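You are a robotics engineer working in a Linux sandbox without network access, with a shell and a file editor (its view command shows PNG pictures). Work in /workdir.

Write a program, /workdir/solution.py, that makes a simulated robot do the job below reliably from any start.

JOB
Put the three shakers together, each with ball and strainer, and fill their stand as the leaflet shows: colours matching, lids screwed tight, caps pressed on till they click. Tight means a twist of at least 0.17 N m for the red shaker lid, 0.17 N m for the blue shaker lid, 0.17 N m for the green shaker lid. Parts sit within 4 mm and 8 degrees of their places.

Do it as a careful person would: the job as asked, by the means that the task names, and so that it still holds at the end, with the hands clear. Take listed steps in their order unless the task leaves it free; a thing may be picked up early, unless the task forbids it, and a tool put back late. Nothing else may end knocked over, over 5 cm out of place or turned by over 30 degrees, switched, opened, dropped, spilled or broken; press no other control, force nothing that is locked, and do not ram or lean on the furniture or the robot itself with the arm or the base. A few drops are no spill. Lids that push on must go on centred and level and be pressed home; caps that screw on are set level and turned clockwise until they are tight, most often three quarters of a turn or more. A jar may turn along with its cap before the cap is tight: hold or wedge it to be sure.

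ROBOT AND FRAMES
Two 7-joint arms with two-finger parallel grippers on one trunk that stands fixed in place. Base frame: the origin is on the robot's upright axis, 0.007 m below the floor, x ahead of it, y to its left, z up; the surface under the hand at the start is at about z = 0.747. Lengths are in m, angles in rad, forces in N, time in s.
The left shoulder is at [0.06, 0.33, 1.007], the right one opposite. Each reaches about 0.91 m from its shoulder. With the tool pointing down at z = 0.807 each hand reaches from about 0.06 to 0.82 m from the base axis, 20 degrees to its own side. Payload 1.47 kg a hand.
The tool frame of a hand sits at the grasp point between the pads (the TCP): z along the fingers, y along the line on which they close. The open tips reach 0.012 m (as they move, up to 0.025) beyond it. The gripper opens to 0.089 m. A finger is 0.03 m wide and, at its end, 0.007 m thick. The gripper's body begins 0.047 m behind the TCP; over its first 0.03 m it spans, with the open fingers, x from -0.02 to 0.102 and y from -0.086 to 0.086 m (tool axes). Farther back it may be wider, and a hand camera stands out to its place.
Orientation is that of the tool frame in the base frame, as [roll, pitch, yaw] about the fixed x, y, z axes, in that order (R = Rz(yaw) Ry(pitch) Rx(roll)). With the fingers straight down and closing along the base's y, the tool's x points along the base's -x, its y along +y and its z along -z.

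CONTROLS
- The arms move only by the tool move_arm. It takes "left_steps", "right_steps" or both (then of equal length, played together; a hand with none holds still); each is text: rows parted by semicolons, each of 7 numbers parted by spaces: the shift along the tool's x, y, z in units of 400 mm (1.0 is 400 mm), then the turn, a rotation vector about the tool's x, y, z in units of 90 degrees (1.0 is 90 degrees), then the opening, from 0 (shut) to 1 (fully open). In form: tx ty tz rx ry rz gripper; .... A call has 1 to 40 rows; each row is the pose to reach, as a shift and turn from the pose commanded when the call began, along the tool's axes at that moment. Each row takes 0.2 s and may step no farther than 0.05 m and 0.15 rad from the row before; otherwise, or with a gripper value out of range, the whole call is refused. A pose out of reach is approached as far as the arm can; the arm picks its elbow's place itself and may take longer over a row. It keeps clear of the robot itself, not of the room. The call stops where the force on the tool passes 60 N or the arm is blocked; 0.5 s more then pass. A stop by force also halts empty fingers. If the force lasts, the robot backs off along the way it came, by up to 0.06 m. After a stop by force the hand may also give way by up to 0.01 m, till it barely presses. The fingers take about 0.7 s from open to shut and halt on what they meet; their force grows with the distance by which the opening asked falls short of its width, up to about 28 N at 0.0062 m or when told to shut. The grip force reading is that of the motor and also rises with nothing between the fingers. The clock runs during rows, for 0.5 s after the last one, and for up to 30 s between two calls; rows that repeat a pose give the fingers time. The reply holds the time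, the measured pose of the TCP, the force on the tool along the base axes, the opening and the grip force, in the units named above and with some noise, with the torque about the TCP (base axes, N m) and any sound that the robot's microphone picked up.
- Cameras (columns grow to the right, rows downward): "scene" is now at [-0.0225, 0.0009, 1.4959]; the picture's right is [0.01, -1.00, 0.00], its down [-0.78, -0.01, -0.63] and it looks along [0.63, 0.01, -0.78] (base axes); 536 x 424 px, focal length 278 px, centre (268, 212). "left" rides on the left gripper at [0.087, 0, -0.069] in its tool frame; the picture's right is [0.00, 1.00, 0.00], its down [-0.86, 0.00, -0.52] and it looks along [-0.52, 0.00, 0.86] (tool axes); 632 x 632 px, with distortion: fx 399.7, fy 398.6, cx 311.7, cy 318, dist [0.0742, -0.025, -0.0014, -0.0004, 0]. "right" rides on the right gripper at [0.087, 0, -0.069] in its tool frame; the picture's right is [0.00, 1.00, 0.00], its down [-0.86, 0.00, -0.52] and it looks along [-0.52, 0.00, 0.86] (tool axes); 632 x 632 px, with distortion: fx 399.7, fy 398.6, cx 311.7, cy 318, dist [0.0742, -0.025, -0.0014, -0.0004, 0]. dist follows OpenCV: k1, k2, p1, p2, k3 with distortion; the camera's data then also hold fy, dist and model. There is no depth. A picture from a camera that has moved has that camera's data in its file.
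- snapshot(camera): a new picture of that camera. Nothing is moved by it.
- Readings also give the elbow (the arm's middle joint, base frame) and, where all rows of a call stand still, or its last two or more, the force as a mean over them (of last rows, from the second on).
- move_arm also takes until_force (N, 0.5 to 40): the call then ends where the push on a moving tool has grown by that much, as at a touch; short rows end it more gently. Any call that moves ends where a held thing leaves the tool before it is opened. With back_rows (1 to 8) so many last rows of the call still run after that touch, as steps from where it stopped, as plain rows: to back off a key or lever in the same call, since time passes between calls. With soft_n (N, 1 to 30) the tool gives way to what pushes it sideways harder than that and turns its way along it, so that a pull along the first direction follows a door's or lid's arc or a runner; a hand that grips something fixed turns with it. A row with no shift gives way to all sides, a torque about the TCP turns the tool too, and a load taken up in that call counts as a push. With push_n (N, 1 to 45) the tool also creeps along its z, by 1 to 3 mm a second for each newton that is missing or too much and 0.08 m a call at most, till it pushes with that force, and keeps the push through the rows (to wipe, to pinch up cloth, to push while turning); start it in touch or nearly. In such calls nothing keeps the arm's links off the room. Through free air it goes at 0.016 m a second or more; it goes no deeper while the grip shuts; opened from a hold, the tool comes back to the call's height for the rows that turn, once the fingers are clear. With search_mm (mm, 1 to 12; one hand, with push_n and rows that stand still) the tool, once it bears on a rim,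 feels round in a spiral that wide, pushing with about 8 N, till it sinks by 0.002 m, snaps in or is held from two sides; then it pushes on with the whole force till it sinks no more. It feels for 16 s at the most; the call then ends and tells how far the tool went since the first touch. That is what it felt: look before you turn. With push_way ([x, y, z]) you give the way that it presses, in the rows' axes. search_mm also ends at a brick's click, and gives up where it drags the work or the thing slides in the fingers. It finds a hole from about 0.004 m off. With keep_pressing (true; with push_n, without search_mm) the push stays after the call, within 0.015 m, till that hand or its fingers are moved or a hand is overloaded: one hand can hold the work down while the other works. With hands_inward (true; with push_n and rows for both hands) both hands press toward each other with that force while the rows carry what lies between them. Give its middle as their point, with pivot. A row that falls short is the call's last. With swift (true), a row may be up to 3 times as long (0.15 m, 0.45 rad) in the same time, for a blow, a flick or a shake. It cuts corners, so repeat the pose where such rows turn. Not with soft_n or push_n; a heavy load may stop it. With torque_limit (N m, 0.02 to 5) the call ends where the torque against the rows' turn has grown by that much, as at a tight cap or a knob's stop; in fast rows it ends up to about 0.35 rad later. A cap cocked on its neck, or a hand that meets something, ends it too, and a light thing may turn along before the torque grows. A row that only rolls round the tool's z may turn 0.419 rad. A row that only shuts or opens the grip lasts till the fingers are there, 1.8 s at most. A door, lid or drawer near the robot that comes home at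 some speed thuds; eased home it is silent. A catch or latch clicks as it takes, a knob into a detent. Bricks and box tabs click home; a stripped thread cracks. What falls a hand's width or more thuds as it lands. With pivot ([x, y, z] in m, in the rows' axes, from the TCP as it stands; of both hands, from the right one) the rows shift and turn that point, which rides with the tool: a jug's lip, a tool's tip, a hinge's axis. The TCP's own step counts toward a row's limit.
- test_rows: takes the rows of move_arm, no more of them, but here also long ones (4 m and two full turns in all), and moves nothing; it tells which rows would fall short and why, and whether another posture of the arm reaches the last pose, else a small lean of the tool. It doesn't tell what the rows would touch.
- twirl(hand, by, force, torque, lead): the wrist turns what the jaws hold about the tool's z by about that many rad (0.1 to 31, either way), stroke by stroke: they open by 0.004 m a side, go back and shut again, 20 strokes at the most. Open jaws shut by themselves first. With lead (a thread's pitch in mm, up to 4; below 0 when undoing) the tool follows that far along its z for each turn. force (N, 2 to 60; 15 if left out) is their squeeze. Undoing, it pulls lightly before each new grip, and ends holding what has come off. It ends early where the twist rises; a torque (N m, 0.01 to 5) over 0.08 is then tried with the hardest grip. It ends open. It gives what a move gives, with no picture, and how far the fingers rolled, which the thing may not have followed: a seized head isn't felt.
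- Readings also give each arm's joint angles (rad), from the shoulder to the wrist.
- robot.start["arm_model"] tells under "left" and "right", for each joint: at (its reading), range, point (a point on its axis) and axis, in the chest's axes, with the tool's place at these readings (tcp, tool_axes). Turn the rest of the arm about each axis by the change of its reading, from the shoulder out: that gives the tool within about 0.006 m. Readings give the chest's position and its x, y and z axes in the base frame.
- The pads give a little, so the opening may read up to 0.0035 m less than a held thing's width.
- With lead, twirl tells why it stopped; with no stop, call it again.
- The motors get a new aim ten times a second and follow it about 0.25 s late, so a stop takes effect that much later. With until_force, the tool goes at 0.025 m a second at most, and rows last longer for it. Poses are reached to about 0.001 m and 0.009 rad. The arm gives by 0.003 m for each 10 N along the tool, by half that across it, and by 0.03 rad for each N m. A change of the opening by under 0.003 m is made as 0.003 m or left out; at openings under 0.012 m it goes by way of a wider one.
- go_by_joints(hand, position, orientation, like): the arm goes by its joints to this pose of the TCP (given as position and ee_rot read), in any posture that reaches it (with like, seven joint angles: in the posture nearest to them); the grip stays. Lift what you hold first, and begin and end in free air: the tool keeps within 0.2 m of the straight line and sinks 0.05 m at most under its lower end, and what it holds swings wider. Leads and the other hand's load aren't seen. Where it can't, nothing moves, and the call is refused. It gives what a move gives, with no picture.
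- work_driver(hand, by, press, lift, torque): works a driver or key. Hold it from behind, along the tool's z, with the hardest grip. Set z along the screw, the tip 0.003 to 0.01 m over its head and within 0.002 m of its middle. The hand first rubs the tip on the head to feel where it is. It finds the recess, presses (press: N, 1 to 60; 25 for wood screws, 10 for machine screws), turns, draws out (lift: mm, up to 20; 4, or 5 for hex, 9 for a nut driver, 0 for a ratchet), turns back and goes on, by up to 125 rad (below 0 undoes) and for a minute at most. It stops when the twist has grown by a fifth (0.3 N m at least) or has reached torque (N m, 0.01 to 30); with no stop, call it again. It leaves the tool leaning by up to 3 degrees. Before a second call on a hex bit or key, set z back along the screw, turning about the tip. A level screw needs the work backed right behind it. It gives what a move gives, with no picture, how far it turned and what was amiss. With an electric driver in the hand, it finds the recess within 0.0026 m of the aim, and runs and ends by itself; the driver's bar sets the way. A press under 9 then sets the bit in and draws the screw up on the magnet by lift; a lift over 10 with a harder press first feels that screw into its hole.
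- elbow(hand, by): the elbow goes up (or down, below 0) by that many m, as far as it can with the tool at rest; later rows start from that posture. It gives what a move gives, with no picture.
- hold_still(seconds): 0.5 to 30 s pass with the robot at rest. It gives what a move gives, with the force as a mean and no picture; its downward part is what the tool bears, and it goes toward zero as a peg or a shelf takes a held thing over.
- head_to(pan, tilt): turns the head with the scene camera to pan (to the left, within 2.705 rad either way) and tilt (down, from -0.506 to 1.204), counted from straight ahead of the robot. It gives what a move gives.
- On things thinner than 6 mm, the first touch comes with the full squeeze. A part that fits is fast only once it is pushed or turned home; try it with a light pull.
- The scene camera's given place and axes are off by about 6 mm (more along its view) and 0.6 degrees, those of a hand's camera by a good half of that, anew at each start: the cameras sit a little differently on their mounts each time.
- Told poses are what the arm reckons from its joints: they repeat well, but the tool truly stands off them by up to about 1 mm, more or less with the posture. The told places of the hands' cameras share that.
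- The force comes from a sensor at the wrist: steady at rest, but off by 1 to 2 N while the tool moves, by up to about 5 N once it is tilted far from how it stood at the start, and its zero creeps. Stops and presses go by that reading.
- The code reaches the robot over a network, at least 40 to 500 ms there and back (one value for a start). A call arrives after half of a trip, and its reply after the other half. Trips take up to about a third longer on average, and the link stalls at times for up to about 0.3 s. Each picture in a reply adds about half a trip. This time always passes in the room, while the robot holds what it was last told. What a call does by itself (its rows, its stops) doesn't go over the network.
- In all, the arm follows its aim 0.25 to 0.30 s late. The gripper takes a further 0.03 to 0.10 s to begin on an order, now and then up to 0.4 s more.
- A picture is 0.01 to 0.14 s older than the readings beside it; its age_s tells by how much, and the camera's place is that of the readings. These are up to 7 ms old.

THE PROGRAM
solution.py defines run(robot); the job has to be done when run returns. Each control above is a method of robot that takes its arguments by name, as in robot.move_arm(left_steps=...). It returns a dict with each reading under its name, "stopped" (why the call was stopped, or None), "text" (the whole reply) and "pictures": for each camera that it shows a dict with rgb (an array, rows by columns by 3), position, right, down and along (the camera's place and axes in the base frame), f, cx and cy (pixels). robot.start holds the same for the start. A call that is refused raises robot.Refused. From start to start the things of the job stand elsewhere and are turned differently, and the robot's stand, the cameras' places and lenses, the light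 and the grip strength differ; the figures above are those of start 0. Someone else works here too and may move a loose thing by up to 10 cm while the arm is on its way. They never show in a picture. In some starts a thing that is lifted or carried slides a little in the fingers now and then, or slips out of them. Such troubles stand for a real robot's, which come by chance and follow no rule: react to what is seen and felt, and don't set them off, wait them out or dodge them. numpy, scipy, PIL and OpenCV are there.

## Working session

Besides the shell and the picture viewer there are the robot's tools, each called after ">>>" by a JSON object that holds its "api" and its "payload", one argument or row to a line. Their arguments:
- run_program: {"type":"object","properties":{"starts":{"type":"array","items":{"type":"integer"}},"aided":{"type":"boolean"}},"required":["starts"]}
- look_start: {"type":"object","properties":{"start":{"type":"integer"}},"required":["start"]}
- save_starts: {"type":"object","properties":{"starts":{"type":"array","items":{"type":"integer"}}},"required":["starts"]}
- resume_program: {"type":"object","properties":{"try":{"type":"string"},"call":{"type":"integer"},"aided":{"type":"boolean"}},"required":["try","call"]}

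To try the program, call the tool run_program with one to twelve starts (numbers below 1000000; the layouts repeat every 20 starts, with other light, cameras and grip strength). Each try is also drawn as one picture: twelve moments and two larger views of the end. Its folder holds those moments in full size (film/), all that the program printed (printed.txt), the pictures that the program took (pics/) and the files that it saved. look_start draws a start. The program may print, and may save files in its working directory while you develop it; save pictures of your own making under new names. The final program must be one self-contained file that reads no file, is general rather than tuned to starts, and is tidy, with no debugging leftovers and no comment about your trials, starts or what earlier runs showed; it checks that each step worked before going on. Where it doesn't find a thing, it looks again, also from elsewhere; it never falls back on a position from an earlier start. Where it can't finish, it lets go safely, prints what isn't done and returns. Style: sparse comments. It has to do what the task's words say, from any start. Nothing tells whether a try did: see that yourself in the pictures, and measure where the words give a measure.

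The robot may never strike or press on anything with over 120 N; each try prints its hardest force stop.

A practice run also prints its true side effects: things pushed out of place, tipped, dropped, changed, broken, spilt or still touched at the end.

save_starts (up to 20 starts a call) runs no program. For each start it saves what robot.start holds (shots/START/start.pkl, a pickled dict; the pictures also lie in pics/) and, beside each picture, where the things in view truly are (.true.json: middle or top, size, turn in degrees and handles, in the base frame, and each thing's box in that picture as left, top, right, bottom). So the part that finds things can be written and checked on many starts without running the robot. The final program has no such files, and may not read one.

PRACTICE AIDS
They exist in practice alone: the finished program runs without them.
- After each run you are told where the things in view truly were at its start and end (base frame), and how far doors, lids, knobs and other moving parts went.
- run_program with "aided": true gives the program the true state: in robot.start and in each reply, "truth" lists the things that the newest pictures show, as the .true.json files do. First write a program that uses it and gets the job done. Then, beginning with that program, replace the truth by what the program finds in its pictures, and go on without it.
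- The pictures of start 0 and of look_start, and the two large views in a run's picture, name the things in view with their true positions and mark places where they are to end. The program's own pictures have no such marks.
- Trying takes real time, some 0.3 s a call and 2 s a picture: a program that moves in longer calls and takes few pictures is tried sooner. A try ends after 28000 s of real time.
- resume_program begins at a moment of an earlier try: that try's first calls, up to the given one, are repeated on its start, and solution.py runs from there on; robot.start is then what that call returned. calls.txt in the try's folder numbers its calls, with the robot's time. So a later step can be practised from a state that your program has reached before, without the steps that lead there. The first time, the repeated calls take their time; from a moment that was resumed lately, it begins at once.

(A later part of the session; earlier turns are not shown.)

```bash
cd /workdir && cat src/b_vision.py
```

```text
class Camera:
    """What has been learnt about a camera: its shift and turn on the mount, and its colour cast."""

    def __init__(self):
        self.mount = np.zeros(6)
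        self.gains = np.ones(3, np.float32)


class View:
    def __init__(self, picture, camera, tool=None, width=OPEN):
        self.picture, self.camera, self.tool, self.width = picture, camera, tool, width
        self.told_axes = Rotation.from_matrix(np.array([picture[k] for k in ("right", "down", "along")]).T).as_matrix()
        self.told_eye = np.array(picture["position"], float)
        self.inks = {}
        self.clear = self.finger_mask()

    @property
    def eye(self):
        return self.told_eye + self.told_axes @ self.camera.mount[:3]

    def project(self, points, nudge=0.0):
        pic, mount = self.picture, self.camera.mount + nudge
        q = ((points - self.told_eye) @ self.told_axes - mount[:3]) @ turn(mount[3:])
        depth = np.maximum(q[..., 2], np.hypot(q[..., 0], q[..., 1]) / 1.7)
        x, y = q[..., 0] / depth, q[..., 1] / depth
        k1, k2, p1, p2, k3 = pic.get("dist", (0, 0, 0, 0, 0))
        rr = x * x + y * y
        edge = np.minimum(rr, 1.5)
        k = 1 + edge * (k1 + edge * (k2 + edge * k3))
        u = pic["cx"] + pic["f"] * (x * k + 2 * p1 * x * y + p2 * (rr + 2 * x * x))
        v = pic["cy"] + pic.get("fy", pic["f"]) * (y * k + p1 * (rr + 2 * y * y) + 2 * p2 * x * y)
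        return np.stack([u, v], -1)

    def finger_mask(self):
        mask = np.ones(self.picture["rgb"].shape[:2], np.uint8)
        if self.tool is not None:
            place, axes = self.tool
            y, z = self.width / 2, tip_length(self.width)
            pad = corners((-0.0155, 0.0155), (y, y + 0.008), (z, z - 0.05))
            back = corners((-0.0155, 0.0155), (y, y + 0.014), (z - 0.014, z - 0.05))
            link = np.vstack([corners((-0.013, 0.013), (y, y + 0.02), (z - 0.041, z - 0.07)),
                              corners((-0.013, 0.013), (y + 0.047,), (z - 0.065, z - 0.09))])
            for side in (1, -1):
                for block in (pad, back, link):
                    hull = cv2.convexHull(self.project(block * (1, side, 1) @ axes.T + place).astype(np.int32))
                    cv2.fillConvexPoly(mask, hull, 0)
        margin = 7 if self.camera.mount.any() or self.tool is None else 31
        return cv2.erode(mask, np.ones((margin, margin), np.uint8)).astype(np.float32)

    def ink(self, name):
        """A picture that is high on things of the named colour."""
        if name not in self.inks:
            r, g, b = cv2.split(cv2.GaussianBlur(self.picture["rgb"].astype(np.float32), (0, 0), 0.8) * self.camera.gains)
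            formulas = {"red": lambda: np.minimum(r - 2 * g + b, r - np.maximum(g, b)),
                        "green": lambda: g - np.maximum(r, b),
                        "blue": lambda: b - np.maximum(r, g),
                        "wood": lambda: np.minimum(r - b, 3 * np.minimum(g - b, r - g)),
                        "tint": lambda: np.ptp([r, g, b], axis=0),
                        "white": lambda: (r + g + b) / 3}
            self.inks[name] = np.maximum(formulas[name](), 0)
        return self.inks[name]

    def pixel_size(self, point):
        return np.linalg.norm(point - self.eye) / self.picture["f"]


def sample(image, pixels):
    pixels = pixels.astype(np.float32).reshape(len(pixels), -1, 2)
    return cv2.remap(image, pixels[..., 0], pixels[..., 1], cv2.INTER_LINEAR)


def disc(radius):
    size = 2 * int(round(radius)) + 1
    return cv2.getStructuringElement(cv2.MORPH_ELLIPSE, (size, size))


class Plan:
    """A view drawn onto a level plane, as if seen from straight above."""

    def __init__(self, view, z, centre, half, step=0.001, stretch=np.eye(2)):
        self.view, self.z, self.step, self.stretch = view, z, step, stretch
        self.origin = np.array(centre[:2]) - stretch @ (half, half)
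        grid = np.mgrid[:int(2 * half / step), :int(2 * half / step)].T @ (step * stretch) + self.origin
        self.pixels = view.project(np.dstack([grid, np.full(grid.shape[:2], z)]))
        self.clear = sample(view.clear, self.pixels) > 0.99
        self.light = self.ink("white")

    def ink(self, name):
        return sample(self.view.ink(name), self.pixels)

    def share(self, name):
        return self.ink(name) / (self.light + 6) * self.clear

    def point(self, cell):
        return np.array([*(self.origin + self.stretch @ cell * self.step), self.z])

    def shadow(self, thing):
        """The cells that the thing covers."""
        mask, eye = np.zeros(self.clear.shape, np.uint8), self.view.eye
        for r, z0, z1 in DRUMS[thing.kind]:
            way = thing.world(np.vstack([circle(r, z0, n=25), circle(r, z1, n=25)])) - eye
            cells = (eye[:2] + way[:, :2] * (self.z - eye[2]) / np.minimum(way[:, 2:], -0.01) - self.origin) / self.step
            cv2.fillConvexPoly(mask, cv2.convexHull(np.round(cells).astype(np.int32)), 1)
        return (mask > 0) & self.clear

    def ring_match(self, radii):
        """How well each cell does as the centre of rings that are bright inside (outside, if negative)."""
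        log = np.log(self.light + 8)
        slope = np.dstack([cv2.Sobel(log, -1, 1, 0), cv2.Sobel(log, -1, 0, 1)]) / 8
        slope *= (cv2.erode(self.clear.astype(np.uint8), disc(2)) / (np.linalg.norm(slope, axis=2) + 0.025))[..., None]
        n = int(max(np.abs(radii)) / self.step) + 3
        way = np.mgrid[-n:n + 1, -n:n + 1].T
        bands = sum(np.sign(r) * np.exp(-(np.linalg.norm(way, axis=2) - abs(r) / self.step) ** 2) for r in radii)
        kernel = -unit(way) * (bands / np.abs(bands).sum())[..., None]
        return sum(cv2.filter2D(slope[..., i], -1, kernel[..., i]) for i in (0, 1))

    def peaks(self, score, least, apart=0.015):
        best = cv2.dilate(score, np.ones((2 * int(apart / self.step) + 1,) * 2, np.uint8))
        return [(float(score[r, c]), self.point((c, r))) for r, c in np.argwhere((score >= best) & (score > least))]


def spot_coloured(plan, colour, kinds):
    """Things of one colour, told apart by how their silhouettes cover the coloured patches."""
    share, found = plan.share(colour), []
    masks = [cv2.morphologyEx((share > least).astype(np.uint8), cv2.MORPH_OPEN, disc(2)) for least in (0.14, 0.24, 0.36)]
    for contour in (c for mask in masks for c in cv2.findContours(mask, cv2.RETR_EXTERNAL, cv2.CHAIN_APPROX_SIMPLE)[0]):
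        if cv2.contourArea(contour) * plan.step ** 2 < 3e-4:
            continue
        patch = cv2.drawContours(np.zeros_like(masks[0]), [contour], -1, 1, -1) > 0
        centre = plan.point(np.argwhere(patch).mean(0)[::-1])
        tried = []
        for kind in kinds:
            thing = Thing(kind, colour, centre)
            scale = 1 - thing.height / 2 / (plan.view.eye[2] - plan.z)
            thing.foot = centre + (1 - scale) * (plan.view.eye - centre) * (1, 1, 0)
            for _ in range(4):
                shadow = plan.shadow(thing)
                if not 0.4 < shadow.sum() / patch.sum() < 2.5:
                    break
                tried.append(((shadow & patch).sum() / (shadow | patch).sum(), thing))
                thing = replace(thing, foot=thing.foot + scale * (centre - plan.point(np.argwhere(shadow).mean(0)[::-1])))
        score, thing = max(tried, key=lambda t: t[0], default=(0, None))
        if score > 0.7:
            found.append((score, thing))
    return [(score, thing) for score, thing in found if not any(s > score and gap(t.foot, thing.foot) < 0.03 for s, t in found)]


def spot_balls(view, floor, centre, half):
    """Round patches of fine bright wire with plain table around them."""
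    radius = DRUMS["ball"][0][0]
    slope = (centre[:2] - view.eye[:2]) / (view.eye[2] - floor - radius)
    stretch = np.eye(2) + np.outer(unit(slope), unit(slope)) * (np.sqrt(1 + slope @ slope) - 1)
    plan = Plan(view, floor + radius, centre, half, stretch=stretch)
    grey, clear = np.clip(plan.light, 0, 255).astype(np.uint8), cv2.erode(plan.clear.astype(np.uint8), disc(1))
    ground = cv2.medianBlur(grey, 45) + np.float32(10)
    swing = (cv2.morphologyEx(grey, cv2.MORPH_CLOSE, disc(3)) - cv2.morphologyEx(grey, cv2.MORPH_OPEN, disc(3))) / ground
    busy = np.where(clear, np.clip(swing / 0.13 - 0.35, 0, 1), np.float32(0.4))
    glint = cv2.morphologyEx(grey, cv2.MORPH_TOPHAT, disc(3)) / ground * (grey + np.float32(10) > 1.04 * ground) * clear
    out = np.linalg.norm(np.mgrid[-26:27, -26:27], axis=0) * plan.step
    inside, around = (out < radius) * (0.3 + out / radius), (out > radius + 0.002) & (out < radius + 0.009)
    score = cv2.filter2D(busy, -1, inside / inside.sum() - around / around.sum())
    score *= np.minimum(cv2.blur((glint > 0.06).astype(np.float32), (31, 31)) / 0.06, 1)
    score *= (cv2.blur(np.float32(plan.share("tint") > 0.2), (101, 101)) < 0.45) & (ground < 1.55 * np.percentile(view.ink("white")[::4, ::4], 75))
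    return [(s, Thing("ball", "wire", p - UP * radius)) for s, p in plan.peaks(score, 0.25)]


def spot(view, kind, floor, centre, half, colours=COLOURS):
    """Likely upright things of one kind that stand at the height floor, as (score, thing)."""
    if kind == "ball":
        return spot_balls(view, floor, centre, half)
    if kind in ("strainer", "tub"):
        z, radii, least = (0.003, (0.0225, -0.0195, 0.0135, -0.011), 0.3) if kind == "strainer" else (0.084, (0.027,), 0.42)
        plan = Plan(view, floor + z, centre, half)
        return [(s, Thing(kind, "white", p - UP * z)) for s, p in plan.peaks(plan.ring_match(radii), least)]
    plan = Plan(view, floor, centre, half + 0.1, 0.0015)
    kinds = ("cap", "lid", "shaker" if "shaker" in kind else "cup")
    return [hit for colour in colours for hit in spot_coloured(plan, colour, kinds)]


@dataclass
class Edges:
    """Points of a thing's outline, with the edge that the picture shows near each."""
    view: View
    points: np.ndarray
    normals: np.ndarray
    targets: np.ndarray
    looked: int

    def errors(self, thing, nudge=0.0):
        return ((self.view.project(thing.world(self.points), nudge) - self.targets) * self.normals).sum(1)


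def find_edges(view, thing, reach, others=()):
    reach = max(2.5, reach / view.pixel_size(thing.middle))
    offsets = np.arange(-np.ceil(reach) - 1.5, np.ceil(reach) + 1.6, 0.5)
    eye, parts, looked = view.eye, [], 0
    others = [other for other in others if other.hides(np.linspace(thing.foot, thing.at(thing.height), 5), eye, thing.radius).any()]
    for line, ink in thing.outline(eye):
        points = (line[1:] + line[:-1]) / 2
        world = thing.world(points)
        pixels = view.project(world)
        normals = unit(np.diff(view.project(thing.world(line)), axis=0))[:, ::-1] * (-1, 1)
        strips = pixels[:, None] + offsets[:, None] * normals[:, None]
        shown = sample(view.clear, strips).min(1) > 0.99
        if shown.any():
            shown &= ~thing.hides(world, eye, -0.0005)
            for other in others:
                shown &= ~other.hides(world, eye, 0.002)
        profile = sample(view.ink(ink), strips)
        fall = profile[:, :-2] - profile[:, 2:]
        before, here, after = fall[:, :-2], fall[:, 1:-1], fall[:, 2:]
        merit = here * (here >= before) * (here > after) * np.exp(-0.7 * (offsets[2:-2] / reach) ** 2)
        at = np.arange(len(points)), merit.argmax(1)
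        shift = offsets[2:-2][at[1]] + 0.25 * (after[at] - before[at]) / np.maximum(2 * here[at] - before[at] - after[at], 1e-6)
        good = shown & (merit[at] > 0.6 + 0.012 * sample(view.ink("white"), pixels)[:, 0])
        parts.append((points[good], normals[good], (pixels + shift[:, None] * normals)[good]))
        looked += shown.sum()
    return Edges(view, *map(np.concatenate, zip(*parts)), looked)


def slopes(function):
    """Derivatives of a function of a small shift and turn."""
    here = function(np.zeros(6))
    return np.stack([(function(step) - here) / 1e-5 for step in np.eye(6) * 1e-5], -1)


def robust_step(jacobian, errors, drift, spread):
    """The step that cancels the errors (pixels), held back by the expected spread of each unknown."""
    step, stiffness = np.zeros(len(spread)), 1 / np.maximum(spread, 1e-7) ** 2
    for scale in (4.0, 2.0, 1.0, 0.6, 0.6):
        weighted = jacobian.T / (1 + ((errors + jacobian @ step) / scale) ** 2)
        step = -np.linalg.solve(weighted @ jacobian + np.diag(stiffness), weighted @ errors + stiffness * drift)
    return step


def fit(views, thing, spread, reach=0.005, others=(), frame=np.eye(3)):
    """Snaps a thing's outline onto the pictures. Gives the thing and the share of the outline that was found."""
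    if thing.kind == "ball":
        hits = [hit for view in views if gap(view.eye, thing.foot) < 0.36 for hit in spot_balls(view, thing.foot[2], thing.foot, 0.06)]
        rated = agree(views, [hit for hit in hits if gap(hit[1].foot, thing.foot) < 2 * reach], others)
        return rated[0][::-1] if rated else (thing, 0.0)
    drift, basis = np.zeros(6), np.kron(np.eye(2), frame)
    for share in (1, 0.7, 0.4, 0.2, 0.1):
        found = [find_edges(view, thing, reach * share, others) for view in views]
        views = [edges.view for edges in found if edges.looked] or views[:1]

        def errors(step):
            moved = thing.moved(basis @ step)
            return np.concatenate([edges.errors(moved) for edges in found])

        step = robust_step(slopes(errors), errors(np.zeros(6)), drift, np.array(spread, float))
        thing, drift = thing.moved(basis @ step), drift + step
    close = sum((np.abs(e.errors(thing)) < max(1.2, 0.0006 / e.view.pixel_size(thing.middle))).sum() for e in found)
    return thing, close / max(sum(edges.looked for edges in found), 30)


def calibrate(views, things):
    """Adjusts the cameras' mounts, the table's height and the things' places until all views agree."""
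    cameras = list(dict.fromkeys(view.camera for view in views))
    marks = [thing for thing in things if thing.kind in ("stand", "lid", "cap", "strainer", "tub")]
    first = 6 * len(cameras)
    spread = np.array(([0.003] * 3 + [0.006] * 3) * len(cameras) + [0.02] * (3 * len(marks) + 1))
    for reach in (0.008, 0.006, 0.004, 0.003, 0.002, 0.001, 0.001):
        rows, errors = [], []
        for i, thing in enumerate(marks):
            near = [other for other in things if other is not thing]
            for view in views:
                edges = find_edges(view, thing, reach, near)
                if len(edges.points) < 20:
                    continue
                block, k = np.zeros((len(edges.points), len(spread))), 6 * cameras.index(view.camera)
                by_thing = slopes(lambda step: edges.errors(thing.moved(step)))
                block[:, k:k + 6] = slopes(lambda step: edges.errors(thing, step))
                block[:, first + 3 * i:first + 3 * i + 3] = by_thing[:, (0, 1, 5)] * (1, 1, thing.kind == "stand")
                block[:, -1] = by_thing[:, 2]
                rows.append(block)
                errors.append(edges.errors(thing))
        drift = np.concatenate([camera.mount for camera in cameras] + [np.zeros(len(spread) - first)])
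        step = robust_step(np.vstack(rows), np.concatenate(errors), drift, spread)
        for k, camera in enumerate(cameras):
            camera.mount = camera.mount + step[6 * k:6 * k + 6]
        for thing, (x, y, yaw) in zip(marks, step[first:-1].reshape(-1, 3)):
            thing.foot, thing.axes = thing.foot + (x, y, 0), turn(UP * yaw) @ thing.axes
        for thing in things:
            thing.foot = thing.foot + UP * step[-1]
    for view in views:
        view.clear = view.finger_mask()
    return np.median(np.abs(np.concatenate(errors)))


def balance_colours(views, floor):
    """Takes the table for grey."""
    for camera in {view.camera for view in views}:
        own, tones = [view for view in views if view.camera is camera], []
        for view in own:
            plan = Plan(view, floor, (0.56, 0.0), 0.16, 0.004)
            tones.append(sample(view.picture["rgb"], plan.pixels)[plan.clear] + 1.0)
        tones = np.vstack(tones)
        camera.gains = np.median(tones.mean(1, keepdims=True) / tones, axis=0).astype(np.float32)
        for view in own:
            view.inks.clear()


def spot_stand(views, floor):
    """The best match of the stand's rectangle to the wood colour in all views."""
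    plans = [Plan(view, floor + BOXES["stand"][2], (0.66, 0.0), 0.6, 0.003) for view in views]
    seen = sum(plan.clear for plan in plans)
    wood = sum(np.clip(plan.share("wood") / 0.3 - 0.5, 0, 1) for plan in plans) / np.maximum(seen, 1)
    way, best = np.mgrid[-68:69, -68:69].T * plans[0].step, (0, None)
    for yaw in np.radians(np.arange(0, 180, 2)):
        out = (np.abs(way @ turn(UP * yaw)[:2, :2]) - BOXES["stand"][:2]).max(2)
        inside, around = (out < 0) & (out > -0.016), (out > 0) & (out < 0.016)
        score = cv2.filter2D(wood.astype(np.float32), -1, inside / inside.sum() - around / around.sum())
        _, top, _, cell = cv2.minMaxLoc(score)
        if top > best[0]:
            best = top, Thing("stand", "wood", plans[0].point(cell) - UP * BOXES["stand"][2], turn(UP * yaw))
    if best[0] < 0.45:
        return None

    def labels_seen(stand):
        side = [view for view in views if stand.local(view.eye)[1] < -0.1]
        return sum(sample(view.ink(colour), view.project(stand.world(corners([HOLES[colour][0]], [-0.045], (0.008, 0.016, 0.024))))).sum()
                   for view in side for colour in COLOURS)

    return max(best[1], replace(best[1], axes=best[1].axes * (-1, -1, 1)), key=labels_seen)




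def spot_leaflet(view, floor):
    """The best match of the leaflet's outline to a bright sheet in the picture."""
    a, b, h = BOXES["leaflet"]
    edge = np.vstack([line[2::5] for line, _ in Thing("leaflet", "white", np.zeros(3)).outline(UP)]) - UP * h
    inward = -0.007 * np.sign(edge) * (np.abs(edge) > (a - 1e-6, b - 1e-6, 1))
    middles = corners(np.arange(0.6, 1.15, 0.007), np.arange(-0.6, 0.6, 0.007), [floor + b * np.sin(LEAFLET_LEAN)])
    log, best = np.log(view.ink("white") + 8), (0, None)
    for yaw in np.radians(np.arange(-120, -59, 3)):
        axes = turn(UP * yaw) @ turn((LEAFLET_LEAN, 0, 0))
        inner, outer = (sample(log, view.project(middles[:, None] + (edge + s * inward) @ axes.T)) for s in (1, -1))
        score = (np.clip((inner - outer) / 0.25, -1, 1) * (outer > 0)).mean(1)
        if score.max() > best[0]:
            best = score.max(), Thing("leaflet", "white", middles[score.argmax()] - h * axes[:, 2], axes)
    return best[1] if best[0] > 0.45 else None


def shows(view, thing, others):
    points = thing.world(circle(thing.radius, thing.height / 2, n=9))
    hidden = sum(other.hides(points, view.eye, 0.0) for other in others)
    return gap(view.eye, thing.foot) < 0.36 and np.all(sample(view.clear, view.project(points)) > 0.99) and not np.any(hidden)


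def agree(views, hits, others):
    """Merges the hits of several views and rates each place by the views that should show it, best first."""
    hits = [(score, thing) for score, thing in hits if all(other.distance(thing.middle) > thing.radius * 0.85 for other in others)]
    rated = []
    while hits:
        groups = [[hit for hit in hits if gap(hit[1].foot, thing.foot) < 0.012] for _, thing in hits]
        group = max(groups, key=lambda g: sum(score for score, _ in g))
        hits = [hit for hit in hits if hit not in group]
        thing = replace(group[0][1], foot=np.median([t.foot for _, t in group], axis=0))
        chances = max(len(group), sum(shows(view, thing, others) for view in views))
        rated.append((sum(score for score, _ in group) / min(chances + 1, len(views)), thing))
    return sorted(rated, key=lambda hit: -hit[0])
```

```bash
cd /workdir && cat src/c_motion.py src/d_table.py
```

```text
@dataclass
class Pose:
    """A tool pose with level jaws: the fingers lean outward by the tilt, in the direction of the yaw."""
    place: np.ndarray
    yaw: float = 0.0
    tilt: float = 0.0

    @property
    def axes(self):
        c, s, ct, st = np.cos(self.yaw), np.sin(self.yaw), np.cos(self.tilt), np.sin(self.tilt)
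        return np.array([[c * ct, s, c * st], [s * ct, -c, s * st], [st, 0, -ct]])

    @property
    def ahead(self):
        return np.array([np.cos(self.yaw), np.sin(self.yaw), 0.0])

    def shifted(self, by):
        return replace(self, place=self.place + by)

    def towards(self, end, step, swing):
        """Even steps from here to the end pose."""
        way, yaw, tilt = end.place - self.place, end.yaw - self.yaw, end.tilt - self.tilt
        n = 1 + int(max(np.linalg.norm(way) / step, np.hypot(yaw, tilt) / swing))
        return [Pose(self.place + s * way, self.yaw + s * yaw, self.tilt + s * tilt) for s in np.arange(1, n + 1) / n]


def grip_pose(thing, yaw, tilt, grip=None):
    width, height, depth = grip or GRIPS[thing.kind]
    lowest = FINGER_ROOM + depth * np.cos(tilt) + 0.015 * abs(np.sin(tilt))
    pose = Pose(thing.at(max(height, lowest)), yaw, tilt)
    return pose.shifted(pose.axes[:, 2] * (depth - tip_length(width)))


def eye_pose(eye, yaw, tilt):
    pose = Pose(np.array(eye, float), yaw, tilt)
    return pose.shifted(-pose.axes @ CAMERA)


@cache
def hand_points(width):
    y, tip = width / 2, tip_length(width)
    blocks = (((-0.015, 0.015), (y, y + 0.007), (tip - 0.012, tip), 0.008),
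              ((-0.015, 0.015), (y, y + 0.014), (tip - 0.042, tip - 0.012), 0.015),
              ((-0.015, 0.015), (y, y + 0.021), (tip - 0.06, tip - 0.042), 0.015),
              ((-0.02, 0.02), (0.01, y + 0.043), (-0.085, -0.047), 0.02),
              ((-0.055, 0.04), (0.012, 0.052), (-0.3, -0.077), 0.026),
              ((0.02, 0.112), (0.008, 0.025), (-0.11, -0.053), 0.02))
    half = np.vstack([corners(*(np.linspace(a, b, 2 + int((b - a) / step - 0.01)) for a, b in spans))
                      for *spans, step in blocks])
    return np.vstack([half, half * (1, -1, 1)])


class Hand:
    def __init__(self, robot, name):
        self.robot, self.name, self.side = robot, name, SIDES[name]
        self.shoulder = np.array([0.06, 0.33 * self.side, 1.007])
        self.home = Pose(np.array([0.3, 0.5 * self.side, 1.1]))
        self.camera = Camera()
        self.reply = robot.start
        self.aim = self.tool
        yaw = np.arctan2(self.aim[1][1, 0], self.aim[1][0, 0])
        wound = self.side * self.reading("joint angles")[6]
        self.pose = Pose(self.aim[0], yaw + 2 * np.pi * np.round((wound - yaw) / (2 * np.pi)))
        self.opening = OPEN
        self.load = None
        self.in_hand = None
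        self.heard = ""

    def reading(self, name):
        return np.array(self.reply[f"{self.name}_{name}"], float)

    @property
    def tool(self):
        return self.reading("position"), Rotation.from_euler("xyz", self.reading("ee_rot")).as_matrix()

    def take(self, thing):
        """Notes where the thing sits in the fingers."""
        place, axes = self.tool
        self.heard = ""
        self.load, self.in_hand = thing, replace(thing, foot=(thing.foot - place) @ axes, axes=axes.T @ thing.axes)

    def carrying(self, foot, yaw):
        """The pose that holds the load upright with its foot at this place."""
        axis = self.in_hand.axes[:, 2]
        pose = Pose(foot, yaw, np.arctan2(axis[0], -axis[2]))
        return pose.shifted(-pose.axes @ self.in_hand.foot)

    def look(self):
        picture = self.robot.snapshot(camera=self.name)["pictures"][self.name]
        return View(picture, self.camera, self.tool, float(self.reading("width")))

    def play(self, poses, **options):
        place, axes = self.aim
        rows = [(*(pose.place - place) @ axes / 0.4, *Rotation.from_matrix(axes.T @ pose.axes).as_rotvec() / (np.pi / 2),
                 min(self.opening / OPEN, 1.0)) for pose in poses]
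        steps = ";".join(" ".join(f"{value:.6f}" for value in row) for row in rows)
        self.reply = self.robot.move_arm(**{f"{self.name}_steps": steps}, **options)
        place, axes = self.tool
        self.pose = poses[-1]
        self.heard += self.reply["text"].partition("heard:")[2].partition("\n")[0]
        miss = place - self.pose.place, Rotation.from_matrix(axes @ self.pose.axes.T).as_rotvec()
        arrived = not self.reply["stopped"] and np.linalg.norm(miss[0]) < 0.005 and np.linalg.norm(miss[1]) < 0.05
        if arrived and "push_n" not in options:
            # Each call lands with its own small error, so only a part of the miss belongs to the aim.
            self.aim = self.pose.place + 0.4 * miss[0], turn(0.4 * miss[1]) @ self.pose.axes
        else:
            nearest = min(poses, key=lambda pose: np.linalg.norm(pose.place - place) + np.linalg.norm(pose.axes - axes))
            self.aim, self.pose = (place, axes), replace(nearest, place=place)
        if self.load:
            self.load.foot, self.load.axes = place + axes @ self.in_hand.foot, axes @ self.in_hand.axes
            if self.reading("width") < GRIPS[self.load.kind][0] - 0.007:
                lost, self.load = self.load, None
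                raise Trouble(f"the {lost} slipped out of the fingers")
        return arrived

    def follow(self, path, step=0.035, swing=0.13, **options):
        """Moves through the poses and tells whether it got to the last."""
        poses = [pose for start, end in zip([self.pose] + path, path) for pose in start.towards(end, step, swing)]
        poses.append(path[-1])
        count = min(40, int(2.8 / swing))
        return all(self.play(poses[i:i + count], **options) for i in range(0, len(poses), count))

    def go(self, *path, **options):
        if not self.follow(list(path), **options):
            raise Trouble(f"the {self.name} arm fell short ({self.reply['stopped'] or 'out of reach'})")

    def lower(self, pose, force=4.0):
        """Sinks towards the pose until it touches something. Gives the height that is left."""
        for _ in range(4):
            before = self.pose.place[2]
            if self.follow([pose], step=0.005, swing=0.07, until_force=force) or before - self.pose.place[2] < 0.0015:
                break
            if self.pose.place[2] - pose.place[2] < 0.005:
                break
        return self.tool[0][2] - pose.place[2]

    def twist(self, yaw):
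        """Turns the gripped lid clockwise to this yaw, pressing lightly. Tells whether it got tight."""
        rest, tight = self.reading("torque")[2], False
        for _ in range(8):
            against = self.reading("torque")[2] - rest
            tight = against > TIGHT
            if tight or self.pose.yaw < yaw + 0.1:
                break
            end = replace(self.pose, yaw=max(yaw, self.pose.yaw - 1.7))
            self.follow([end], swing=0.06, push_n=8, torque_limit=max(0.05, 0.8 * TIGHT - against))
            dev_say(self, f"   twist yaw {self.pose.yaw:.2f} z {self.pose.place[2]:.4f}", True)  #DEV
        self.play([self.pose] * 6, push_n=1)
        return tight

    def jaws(self, opening):
        self.opening = opening
        self.play([self.pose] * 4)
        return float(self.reading("width"))

    def bearing(self, place):
        return np.arctan2(place[1] - self.shoulder[1], place[0] - self.shoulder[0])

    def wrist(self, pose):
        along = pose.axes[:, 2]
        flange = pose.place - 0.247 * along
        back = self.shoulder - flange
        return flange + 0.076 * unit(back - along * (back @ along))

    def slack(self, pose):
        """How much farther the arm could stretch, or fold."""
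        stretch = np.linalg.norm(self.wrist(pose) - self.shoulder)
        return min(0.636 - stretch, stretch - 0.17)

    def within_reach(self, pose):
        for _ in range(60):
            if self.slack(pose) >= 0:
                break
            inward = np.sign(gap(self.wrist(pose), self.shoulder) - 0.3) * unit((self.shoulder - pose.place) * (1, 1, 0))
            pose = pose.shifted(0.004 * inward)
        return pose

    def clearance(self, pose, width, obstacles, load=None):
        points = hand_points(round(float(min(width, OPEN)), 3))
        if load:
            points = np.vstack([points, load.skin()])
        points = points @ pose.axes.T + pose.place
        wrist = self.wrist(pose)
        forearm = wrist + np.outer((0, 0.06, 0.12, 0.18), unit(self.shoulder + UP * 0.1 - wrist))
        spine = pose.place - np.outer((0.04, 0.13, 0.22), pose.axes[:, 2])
        room = 0.1
        for thing in obstacles:
            rough = thing.distance(np.vstack([forearm, spine, points[-1]]))
            room = min(room, rough[:4].min() - 0.06, thing.distance(points).min() if rough[4:].min() < 0.16 else room)
        return room

    def route(self, end, obstacles):
        """The lowest way to the pose that keeps clear of things."""
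        load = self.in_hand if self.load else None
        width = self.reading("width") if load else max(self.opening, self.reading("width"))
        wanted = min(0.025, *(0.8 * self.clearance(pose, width, obstacles, load) for pose in (self.pose, end)))
        low, best = max(self.pose.place[2], end.place[2]), (-1.0, None)
        for z in np.arange(low, max(low, 1.12) + 0.05, 0.04):
            turns = [self.pose] + [pose.shifted(UP * (z - pose.place[2])) for pose in (self.pose, end)] + [end]
            legs = [[self.within_reach(pose) for pose in a.towards(b, 0.034, 0.125)] for a, b in zip(turns, turns[1:])]
            room = min(self.clearance(pose, width, obstacles, load) for leg in legs for pose in leg)
            if room > best[0]:
                best = room, [pose for leg in legs for pose in leg + leg[-1:]] + [end]
            if room >= wanted:
                break
        if best[0] < min(0.003, wanted - 0.003):
            raise Trouble(f"there is no clear way for the {self.name} hand")
        return best[1]

    def best_yaw(self, thing, tilt, room, obstacles, budget):
        """The cost and yaw of the best grip on the thing with this tilt, with the jaws opened by room."""
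        bearing, best = self.bearing(thing.foot), (np.inf, None)
        for off in sorted(np.arange(-11, 12) * 0.2, key=abs):
            cost = abs(off) * (0.15 + 0.4 * abs(tilt))
            if cost >= min(budget, best[0]) or abs(off * tilt) > 1.1:
                break
            pose = grip_pose(thing, bearing + off, tilt)
            slack = min(self.slack(pose), self.slack(pose.shifted(UP * HOVER)))
            if slack > 0:
                clear = self.clearance(pose, GRIPS[thing.kind][0] + room, obstacles)
                cost += 12 * max(0, 0.03 - slack) + (max(0, 0.026 - clear) / 0.018) ** 2
                if clear > 0.005 and cost < best[0]:
                    best = cost, pose.yaw
        return best


class Table:
    """The things on the table, each where it was last seen."""

    def __init__(self):
        self.floor = 0.745
        self.things = []
        self.area = None

    def get(self, kind, colour=None):
        return [thing for thing in self.things if thing.kind == kind and colour in (None, thing.colour)]

    def besides(self, *some):
        return [thing for thing in self.things if thing not in some]

    @property
    def stand(self):
        return self.get("stand")[0]

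    def in_stand(self, thing):
        return self.stand.distance(thing.at(0.01)) < 0

    def is_loose(self, thing):
        return thing.kind in DRUMS and not self.in_stand(thing)

    def free_places(self, thing, least=0.02):
        """The thing as it would stand at the free places among the parts, roomy and handy ones first."""
        feet = corners(np.arange(0.3, 0.85, 0.02), np.arange(-0.6, 0.6, 0.02), [self.floor])
        feet = feet[[cv2.pointPolygonTest(self.area, (x, y), False) > 0 for x, y, _ in feet]]
        room = np.min([other.distance(feet + UP * 0.002) for other in self.besides(thing)], axis=0) - thing.radius
        cost = np.linalg.norm(feet[:, :2] - (0.5, 0.0), axis=1) + 6 * np.maximum(0, 0.06 - room)
        return [Thing(thing.kind, thing.colour, feet[i]) for i in np.argsort(cost) if room[i] > least]

    def discover(self, views, overview):
        """Finds all things for the first time, and with them the table's height and the cameras' errors."""
        balance_colours(views, self.floor)
        self.things = [spot_leaflet(overview, self.floor), spot_stand(views, self.floor)]
        if None in self.things:
            raise Trouble("the stand or the leaflet is not to be seen")
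        kit = [(kind, colour) for kind in ("cup", "lid", "cap") for colour in COLOURS] + [("tub", "white")] + [("strainer", "white")] * 3
        self.search(views, [Thing(*part, None) for part in kit])
        if calibrate(views, self.things) > 0.8:
            raise Trouble("the views don't agree")
        self.floor = self.stand.foot[2]
        self.things[0] = fit(views + [overview], self.things[0], TURNING, 0.015, self.things[1:])[0]
        self.take_stock(views)
        self.search(views, [Thing("ball", "wire", None) for _ in COLOURS])
        feet = np.vstack([thing.foot for thing in self.things[1:]] + [self.stand.skin()])
        self.area = cv2.convexHull(feet[:, :2].astype(np.float32))

    def confirm(self, views, thing, reach=0.005):
        """Looks for a thing at its last place and, if it is there, notes the place anew."""
        seen, share = fit(views, thing, TURNING if thing.kind == "stand" else STANDING, reach, self.besides(thing))
        dev_seen(views, thing, seen, share)  #DEV
        if share > SURE:
            thing.foot, thing.axes = seen.foot, seen.axes
        return share > SURE

    def take_stock(self, views):
        if not self.confirm(views, self.stand):
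            seen = spot_stand(views, self.floor) or self.stand
            self.stand.foot, self.stand.axes = seen.foot, seen.axes
            if not self.confirm(views, self.stand, 0.01):
                raise Trouble("the stand is not to be seen")
        self.search(views, [thing for thing in self.things[2:] if not self.confirm(views, thing, 0.008)])

    def search(self, views, missing, centre=None, half=0.36):
        known, hits = self.besides(*missing), {}
        for thing in missing:
            family = "cup" if thing.kind in ("lid", "cap") else thing.kind
            if family not in hits:
                hits[family] = [hit for view in views for hit in spot(view, family, self.floor, view.eye if centre is None else centre, half)]
            rated = agree(views, [hit for hit in hits[family] if str(hit[1]) == str(thing)], known)
            LOG.append((thing, [round(float(r), 2) for r, _ in rated[:2]], None))  #DEV
            if not rated or rated[0][0] < 0.3:
                raise Trouble(f"the {thing} is not to be seen")
            thing.foot, thing.axes = rated[0][1].foot, rated[0][1].axes
            known.append(thing)
            if thing not in self.things:
                self.things.append(thing)
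```

```bash
cd /workdir && cat src/e_job.py; cat dev/devlog.py; cat build.sh
```

```text
@dataclass
class Choice:
    hand: Hand
    tilt: float
    yaw_from: float
    yaw_to: float


def seated(thing, base):
    """The thing as it sits on the base: the stand, a cup or shaker, or its own kind at a free place."""
    if base.kind == "stand":
        foot = base.world(np.array([HOLES[thing.colour][0], 0, HOLE_FLOOR]))
    else:
        foot = base.at(0 if base.kind == thing.kind else SEATS[thing.kind])
    return Thing(thing.kind, thing.colour, foot)


class Job:
    def __init__(self, robot):
        self.robot = robot
        self.left, self.right = self.hands = [Hand(robot, name) for name in SIDES]
        self.table = Table()

    # Looking

    def wake(self):
        for hand in self.hands:
            raised = hand.pose.shifted(UP * (hand.home.place[2] - hand.pose.place[2]))
            hand.go(raised, raised, replace(hand.home, yaw=raised.yaw / 2), hand.home)

    def survey(self):
        views = []
        for shift in ((0, 0, 0), (0.06, 0.07, -0.02), (-0.06, -0.09, -0.02)):
            for hand in self.hands:
                hand.opening = OPEN
                for x, y, z, yaw, tilt in SURVEY:
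                    eye = (np.array([x, y, z]) + shift) * (1, hand.side, 1)
                    self.travel(hand, hand.within_reach(eye_pose(eye, yaw * hand.side, tilt)))
                    views.append(hand.look())
            try:
                if self.table.area is not None:
                    return self.table.take_stock(views)
                self.park(self.right)
                return self.table.discover(views, View(self.robot.snapshot(camera="scene")["pictures"]["scene"], Camera()))
            except Trouble as trouble:
                print(f"{trouble}; looking again")
        raise Trouble("not every part could be found")

    def sight(self, hand, thing, view=None):
        """Notes where the thing is now and tells how far off it was."""
        view, before = view or hand.look(), thing.foot
        if not self.table.confirm([view], thing):
            if thing.kind == "stand" or self.table.in_stand(thing):
                raise Trouble(f"the {thing} is not where it was")
            self.table.search([view], [thing], thing.foot, 0.14)
            raise Moved(f"the {thing} has moved")
        return gap(before, thing.foot)

    # Planning

    def choose(self, thing, base, obstacles=None):
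        """The best hand and grip to take the thing to its seat on the base, if there is any."""
        obstacles = [other for other in obstacles or self.table.things if other is not thing]
        around_seat = [other for other in obstacles if other is not base or base.kind == "stand"]
        least, best = 10.0, None
        for tilt in (t for t in TILTS if t <= MOST_TILT[thing.kind]):
            for hand in self.hands:
                cost = 1.5 * abs(tilt) + (tilt < 0) * 0.3
                cost_to, yaw_to = hand.best_yaw(seated(thing, base), tilt, LET_GO, around_seat, least - cost)
                cost_from, yaw_from = hand.best_yaw(thing, tilt, GAPE, obstacles, least - cost - cost_to)
                if cost + cost_to + cost_from < least:
                    least, best = cost + cost_to + cost_from, Choice(hand, tilt, yaw_from, yaw_to)
        return best

    def arrange(self, thing, suits):
        """Moves the thing to a free place that suits, unless its own does."""
        if not suits(thing):
            for place in self.table.free_places(thing):
                if suits(place) and self.choose(thing, place):
                    return self.transfer(thing, place)
            raise Trouble(f"there is no room to handle the {thing}")

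    # Moving things

    def park(self, hand):
        if hand.pose is not hand.home:
            hand.go(*hand.route(hand.home, self.table.things))

    def travel(self, hand, pose):
        other = self.right if hand is self.left else self.left
        if not other.load:
            self.park(other)
        hand.go(*hand.route(pose, self.table.besides(hand.load)))

    def grasp(self, hand, thing, yaw, tilt, grip=None, hover=HOVER):
        width = (grip or GRIPS[thing.kind])[0]
        hand.opening = width + GAPE
        self.travel(hand, grip_pose(thing, yaw, tilt, grip).shifted(UP * hover))
        self.sight(hand, thing)
        pose = grip_pose(thing, yaw, tilt, grip)
        if hand.lower(pose) > 0.004:
            raise Trouble(f"something is in the way at the {thing}")
        if self.sight(hand, thing) > 0.002:
            hand.go(grip_pose(thing, yaw, tilt, grip))
        if abs(hand.jaws(0) - width) > 0.004:
            hand.jaws(width + GAPE)
            raise Trouble(f"the fingers missed the {thing}")
        self.table.confirm([hand.look()], thing, 0.003)
        hand.take(thing)

    def check_load(self, hand, view):
        """Notes whether the load has slid in the fingers."""
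        thing = hand.load
        seen, share = fit([view], thing, SLIDING, 0.006, frame=hand.tool[1])
        dev_held(hand, thing, seen, share)  #DEV
        if share > SURE and max(np.linalg.norm(seen.at(z) - thing.at(z)) for z in (0, thing.height)) > 0.0015:
            thing.foot, thing.axes = seen.foot, seen.axes
            hand.take(thing)

    def set_down(self, hand, base, yaw):
        """Lines the load up over its seat and lowers it until it sits."""
        thing = hand.load
        entry = 0.0 if base.kind == thing.kind else base.at(base.height)[2] - seated(thing, base).foot[2]

        def over_seat(height):
            return hand.carrying(seated(thing, base).foot + UP * height, yaw)

        for _ in range(3):
            pose = over_seat(entry + 0.02)
            self.travel(hand, pose.shifted(-0.05 * pose.ahead * (base.kind != "stand" and entry > 0)))
            view = hand.look()
            self.check_load(hand, view)
            if entry:
                self.sight(hand, base, view)
            hand.go(over_seat(entry + 0.02), over_seat(entry + 0.02), over_seat(entry + 0.006), step=0.015)
            beyond = 0.0 if thing.kind == "ball" and entry else 0.005
            above = hand.lower(over_seat(-beyond)) - beyond
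            dev_say(hand, f"   set above {above * 1000:.1f}")  #DEV
            if above < 0.0045:
                return
            hand.go(over_seat(entry + 0.02))
        raise Trouble(f"the {thing} doesn't go into its place")

    def let_go(self, hand):
        thing, hand.load = hand.load, None
        hand.jaws(hand.reading("width") + (0.007 if thing.kind == "strainer" else LET_GO))
        hand.go(hand.within_reach(hand.pose.shifted(UP * HOVER)), step=0.015)

    def transfer(self, thing, base):
        """Takes the thing to its seat on the base, by way of a free place if no single grip will do."""
        self.arrange(thing, lambda place: self.choose(place, base, self.table.besides(thing)))
        choice = self.choose(thing, base)
        if choice is None:
            raise Moved(f"the {thing} is hard to get at")
        hand = choice.hand
        dev_say(hand, f"{thing} {thing.foot.round(3)[:2]} -> {base} {seated(thing, base).foot.round(3)[:2]} {hand.name} t{choice.tilt} y{choice.yaw_from:.1f} {choice.yaw_to:.1f}")  #DEV
        self.grasp(hand, thing, choice.yaw_from, choice.tilt)
        hand.go(hand.within_reach(hand.pose.shifted(UP * HOVER)), step=0.015)
        self.set_down(hand, base, choice.yaw_to)
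        if thing.kind == "cap" and base.kind == "shaker":
            self.press(hand)
        self.let_go(hand)
        thing.foot, thing.axes = seated(thing, base).foot, np.eye(3)
        self.check_seat(hand, thing, base)

    def check_seat(self, hand, thing, base):
        if thing.kind == "ball" and base.kind == "cup":
            self.travel(hand, eye_pose(base.at(0.3), hand.pose.yaw, max(hand.pose.tilt, 0.45)))
        view = hand.look()
        seen, share = fit([view], thing, FREE, 0.004)
        dev_held(hand, thing, seen, share, "   seat")  #DEV

    def press(self, hand):
        for force in (10, 20, 30, 40):
            hand.follow([hand.pose.shifted(-UP * (0.003 + force * 0.0004))], step=0.001, until_force=force)
            dev_say(hand, f"   press {force} foot {(hand.load.foot[2] - self.table.floor) * 1000:.1f}")  #DEV
            if "snap" in hand.heard or "click" in hand.heard:
                return
        raise Trouble(f"the {hand.load} didn't click")

    def tighten(self, shaker):
        """The left hand holds the cup from the side while the right one turns the lid."""
        holder, hand = self.hands
        yaw = self.holds(shaker, self.table.besides(shaker))[0][1]
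        self.grasp(holder, shaker, yaw, np.pi / 2, (SIDE_GRIP[0], SIDE_GRIP[1] + self.table.floor - shaker.foot[2], SIDE_GRIP[2]), 0.12)
        dev_say(holder, f"holding yaw {yaw} q {holder.reading('joint angles')} elbow {holder.reading('elbow')}")  #DEV
        bearing, width = hand.bearing(shaker.foot), GRIPS["lid"][0]
        hand.opening = width + 0.016
        self.travel(hand, grip_pose(shaker, bearing, 0).shifted(UP * HOVER))
        self.sight(hand, shaker)
        first = yaw + np.pi
        hand.go(grip_pose(shaker, first, 0).shifted(UP * HOVER), swing=0.14)
        if hand.lower(grip_pose(shaker, first, 0, SCREW_GRIP)) > 0.004:
            raise Trouble(f"something is in the way at the {shaker}")
        tight = False
        for _ in range(8):
            hand.jaws(0)
            tight = hand.twist(first - np.pi)
            hand.jaws(width + 0.009)
            if tight:
                break
            hand.go(replace(hand.pose, yaw=first), swing=0.14)
        hand.go(hand.pose.shifted(UP * HOVER), step=0.015)
        shaker.foot = np.array([*shaker.foot[:2], self.table.floor])
        holder.take(shaker)
        self.travel(hand, grip_pose(shaker, bearing, 0).shifted(UP * HOVER))
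        self.check_seat(hand, shaker, shaker)
        self.park(hand)
        holder.load = None
        holder.jaws(OPEN)
        holder.go(holder.pose.shifted(UP * 0.13))
        if not tight:
            raise Trouble(f"the lid of the {shaker} doesn't get tight")

    def holds(self, place, obstacles):
        """Side grips of the left hand on a cup at this place, as (things in the way, yaw), the best first."""
        found = []
        for yaw in (-1.57, -1.35, -1.8, -1.1, -2.0, -0.85):
            pose = grip_pose(place, yaw, np.pi / 2, SIDE_GRIP)
            if self.left.slack(pose) > 0.02 and (pose.place - 0.247 * pose.ahead)[0] > 0.27:
                found.append(([thing for thing in obstacles if self.left.clearance(pose, OPEN, [thing]) < 0.012], yaw))
        return sorted(found, key=lambda hold: sum(1 if self.table.is_loose(thing) else 100 for thing in hold[0]))

    def workplace(self, cup):
        """A cleared place on the table where one hand can hold the cup and the other turn its lid."""
        others, best = self.table.besides(cup), None
        for place in self.table.free_places(cup, 0.0):
            turning = [grip_pose(replace(place, kind="shaker"), yaw, 0) for yaw in range(6)]
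            holds = self.right.slack(turning[0].shifted(UP * HOVER)) > 0.015 and self.holds(place, others)
            if holds:
                blocking = set(holds[0][0]) | {thing for thing in others if thing.distance(place.at(0.15)) < 0.085
                                               or thing.distance(place.at(0.01)) < 0.045}
                if all(map(self.table.is_loose, blocking)) and (best is None or len(blocking) < len(best[0])):
                    best = blocking, place, grip_pose(place, holds[0][1], np.pi / 2, SIDE_GRIP)
                    if not blocking:
                        break
        if best is None:
            raise Trouble("there is no room to screw a lid on")
        blocking, place, hold = best
        for thing in blocking:
            self.arrange(thing, lambda at: self.left.clearance(hold, OPEN, [at]) > 0.03 and gap(at.foot, place.foot) > 0.12)
        return place

    # The leaflet's steps

    def place_stand(self):
        """Draws the stand nearer if a hole is out of reach, and takes out what its cups would bar."""
        table, stand = self.table, self.table.stand
        way = unit(np.array([-stand.foot[0], 0.1 - stand.foot[1], 0]))
        for pull in np.arange(0, 0.26, 0.02):
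            goal = replace(stand, foot=stand.foot + way * pull)
            if self.can_fill(goal):
                break
        else:
            raise Trouble("the stand is out of reach")
        if pull:
            lane = [replace(stand, foot=stand.foot + way * s) for s in np.linspace(0, pull + 0.02, 5)]
            for thing in filter(table.is_loose, table.things):
                if min(ghost.distance(thing.at(0.01)) for ghost in lane) < thing.radius + 0.008:
                    self.arrange(thing, lambda at: min(ghost.distance(at.at(0.01)) for ghost in lane) > at.radius + 0.03)
            self.pull_stand(way * (pull + 0.02))
        cups = [seated(Thing("shaker", colour, None), stand) for colour in COLOURS]
        for thing in [thing for thing in table.things if table.is_loose(thing) and thing.kind != "cup"]:
            later = cups + [other for other in table.besides(thing) if other.kind != "cup"]
            self.arrange(thing, lambda at: self.choose(at, at, later))

    def can_fill(self, stand):
        shakers = [seated(Thing("shaker", colour, None), stand) for colour in COLOURS]
        fixed = [self.table.things[0], stand] + shakers
        loads = [(seated(Thing("tub", "white", None), stand), None)]
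        for shaker in shakers:
            loads += [(shaker, shaker)] + [(seated(Thing(kind, "white", None), shaker), shaker) for kind in ("strainer", "cap")]
        return all(self.choose(thing, thing, [other for other in fixed if other is not base]) for thing, base in loads)

    def pull_stand(self, by):
        """Pinches the wall beside the nearest empty hole and slides the stand along."""
        stand, grips = self.table.stand, []
        for x, _ in HOLES.values():
            for side, tilt, hand in product((1, -1), (0.0, 0.25, 0.5), self.hands):
                ahead = stand.axes[:, 0] * np.sign(stand.axes[:, 0] @ (stand.foot - hand.shoulder))
                wall = replace(stand, foot=stand.world(np.array([x, side * 0.033, 0])))
                pose = grip_pose(wall, np.arctan2(ahead[1], ahead[0]), tilt)
                if hand.slack(pose.shifted(UP * HOVER)) > 0.01 and hand.clearance(pose, 0.046, self.table.besides(stand)) > 0.008:
                    grips.append((tilt + 3 * wall.foot[0], hand, stand.local(wall.foot), pose))
        if not grips:
            raise Trouble("the stand can't be gripped")
        _, hand, wall, pose = min(grips, key=lambda grip: grip[0])
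        hand.opening = 0.046
        self.travel(hand, pose.shifted(UP * HOVER))
        self.sight(hand, stand)
        pose = grip_pose(replace(stand, foot=stand.world(wall)), pose.yaw, pose.tilt)
        gripped = hand.lower(pose) < 0.004 and abs(hand.jaws(0) - GRIPS["stand"][0]) < 0.005
        arrived = gripped and hand.follow([pose.shifted(by)], step=0.006, until_force=20)
        dev_say(hand, f"pull {by} {gripped} {arrived}")  #DEV
        stand.foot = stand.foot + (hand.pose.place - pose.place) * (1, 1, 0)
        hand.jaws(0.04)
        hand.go(hand.pose.shifted(UP * HOVER))
        self.sight(hand, stand)
        if not arrived:
            raise Trouble("the stand didn't come along")

    def cup_in(self, colour):
        self.transfer(self.table.get("cup", colour)[0], self.table.stand)

    def drop_in(self, kind, colour):
        cup = self.table.get("cup", colour)[0]
        parts = sorted(self.table.get(kind), key=lambda part: -part.foot[1])
        part = next((part for part in parts if self.choose(part, cup)), None) or next(
            (part for part in parts if self.choose(part, part)), parts[0])
        self.transfer(part, cup)
        self.table.things.remove(part)

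    def lid_on(self, colour):
        for cup, lid in zip(self.table.get("cup", colour), self.table.get("lid", colour)):
            self.transfer(cup, self.workplace(cup))
            self.transfer(lid, cup)
            self.table.things.remove(lid)
            cup.kind, cup.foot = "shaker", lid.foot - UP * DRUMS["shaker"][1][1]
        self.tighten(self.table.get("shaker", colour)[0])

    def shaker_back(self, colour):
        self.transfer(self.table.get("shaker", colour)[0], self.table.stand)

    def cap_on(self, colour):
        cap, shaker = self.table.get("cap", colour)[0], self.table.get("shaker", colour)[0]
        self.transfer(cap, shaker)
        self.table.things.remove(cap)
        shaker.kind = "capped shaker"

    def tub_in(self):
        self.transfer(self.table.get("tub")[0], self.table.stand)

    def steps(self):
        farthest_first = sorted(COLOURS, key=lambda colour: -self.table.get("cup", colour)[0].foot[0])
        steps = [("stand within reach", self.place_stand)]
        steps += [(f"{colour} cup in the stand", self.cup_in, colour) for colour in farthest_first]
        steps += [(f"{kind} in the {colour} cup", self.drop_in, kind, colour) for kind in ("ball", "strainer") for colour in COLOURS]
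        for colour in COLOURS:
            steps += [(f"{colour} lid tight", self.lid_on, colour), (f"{colour} shaker in the stand", self.shaker_back, colour)]
        steps += [(f"{colour} cap on", self.cap_on, colour) for colour in COLOURS]
        return steps + [("tub in the stand", self.tub_in)]

    def attempt(self, step, *details):
        for _ in range(4):
            try:
                return step(*details)
            except Moved as trouble:
                print(trouble)
                if any(hand.load for hand in self.hands):
                    raise
        raise Trouble("too many tries")


def run(robot):
    job = Job(robot)
    dev_start(job)  #DEV
    job.wake()
    job.survey()
    for name, *step in job.steps():
        job.attempt(*step)
    for hand in job.hands:
        job.park(hand)
    print("done")


# ---- development aids
import pickle, time, traceback
DEV = dict(views=[], truth=None, job=None, out=None, lines=[], calls=0)
def dlog(s):
    DEV['lines'].append(s)
    if DEV['job']:
        with open('log.txt', 'a') as f: f.write(s + '\n')
def mm(v): return '(' + ' '.join('%.1f' % (1000 * x) for x in v) + ')'
def dev_true(thing):
    t = DEV['truth'] or []
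    t = t['things'] if isinstance(t, dict) else t
    key = {'shaker': 'cup', 'capped shaker': 'cup'}.get(thing.kind, thing.kind)
    mid = thing.at(0.0775) if key == 'cup' else thing.middle
    c = [x for x in t if x['name'].endswith(key) and (thing.colour not in COLOURS or x['name'].startswith(thing.colour))]
    if not c: return ''
    x = min(c, key=lambda x: np.linalg.norm(x['centre'] - mid))
    return ' err%s tt%s' % (mm(mid - x['centre']), x['tilt'])
def dev_seen(views, thing, seen, share):
    LOG.append((thing, share, seen))
    if len(views) == 1:
        dlog('   #%d seen %s d%s q%.2f%s' % (DEV['calls'], thing, mm((seen.foot - thing.foot)[:2]), share, dev_true(seen)))
        DEV['views'][-1]['fits'].append(('seen', vars(thing).copy()))
def dev_held(hand, thing, seen, share, tag='   held'):
    A = turn(UP * hand.pose.yaw)
    dlog('%s #%d %s d%s lean%.1f q%.2f%s' % (tag, DEV['calls'], thing, mm((seen.foot - thing.foot) @ A), np.degrees(seen.lean), share, dev_true(seen)))
    DEV['views'][-1]['fits'].append((tag.strip(), vars(thing).copy()))
def dev_say(hand, s, force=False):
    dlog('%s |#%d %.0fs%s%s' % (s, DEV['calls'], hand.reply['time_s'], ' F%s T%s' % (hand.reading('contact_force').round(0).tolist(), hand.reading('torque').round(2).tolist()) if force else '', hand.heard))
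class Spy:
    def __init__(s, robot): s.robot = robot
    def __getattr__(s, k):
        f = getattr(s.robot, k)
        if k in ('start', 'Refused'): return f
        def g(**kw):
            r = f(**kw); DEV['calls'] += 1
            if k == 'snapshot':
                DEV['truth'] = r.get('truth'); j = DEV['job']; h = getattr(j, kw['camera'], None)
                if h: DEV['views'].append(dict(call=DEV['calls'], hand=h.name, tool=h.tool, width=float(h.reading('width')), truth=r.get('truth'), fits=[], things=[vars(t).copy() for t in j.table.things if t], floor=j.table.floor))
            elif 'heard' in r['text'] or (r['stopped'] and not ({'until_force', 'torque_limit'} & set(kw))) or 'out of reach' in r['text']:
                dlog('   ! #%d %s' % (DEV['calls'], [l[:150] for l in r['text'].split('\n') if not l.startswith(('left_', 'right_', 'time_s', 'chest', 'head ', 'left joints', 'right joints', 'truth'))]))
            return r
        return g
def dev_start(job): DEV['job'] = job
_run, _print = run, print
def print(*a): _print(*a); dlog('>> #%d ' % DEV['calls'] + ' '.join(map(str, a)))
def run(robot):
    t0 = time.process_time()
    try: _run(Spy(robot))
    except Exception as e:
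        dlog(traceback.format_exc()); _print('CRASH', repr(e))
    j = DEV['job']; dlog('cpu %.0f' % (time.process_time() - t0))
    pickle.dump(dict(views=DEV['views'], area=j.table.area, cams={h.name: vars(h.camera) for h in j.hands}), open('dev.pkl', 'wb'))
#!/bin/bash
# ./build.sh dev|final
cd /workdir
if [ "$1" = final ]; then cat src/*.py | grep -v '#DEV' > solution.py; else cat src/*.py dev/devlog.py > solution.py; fi
python3 -B -c "import solution" && wc -l solution.py
```

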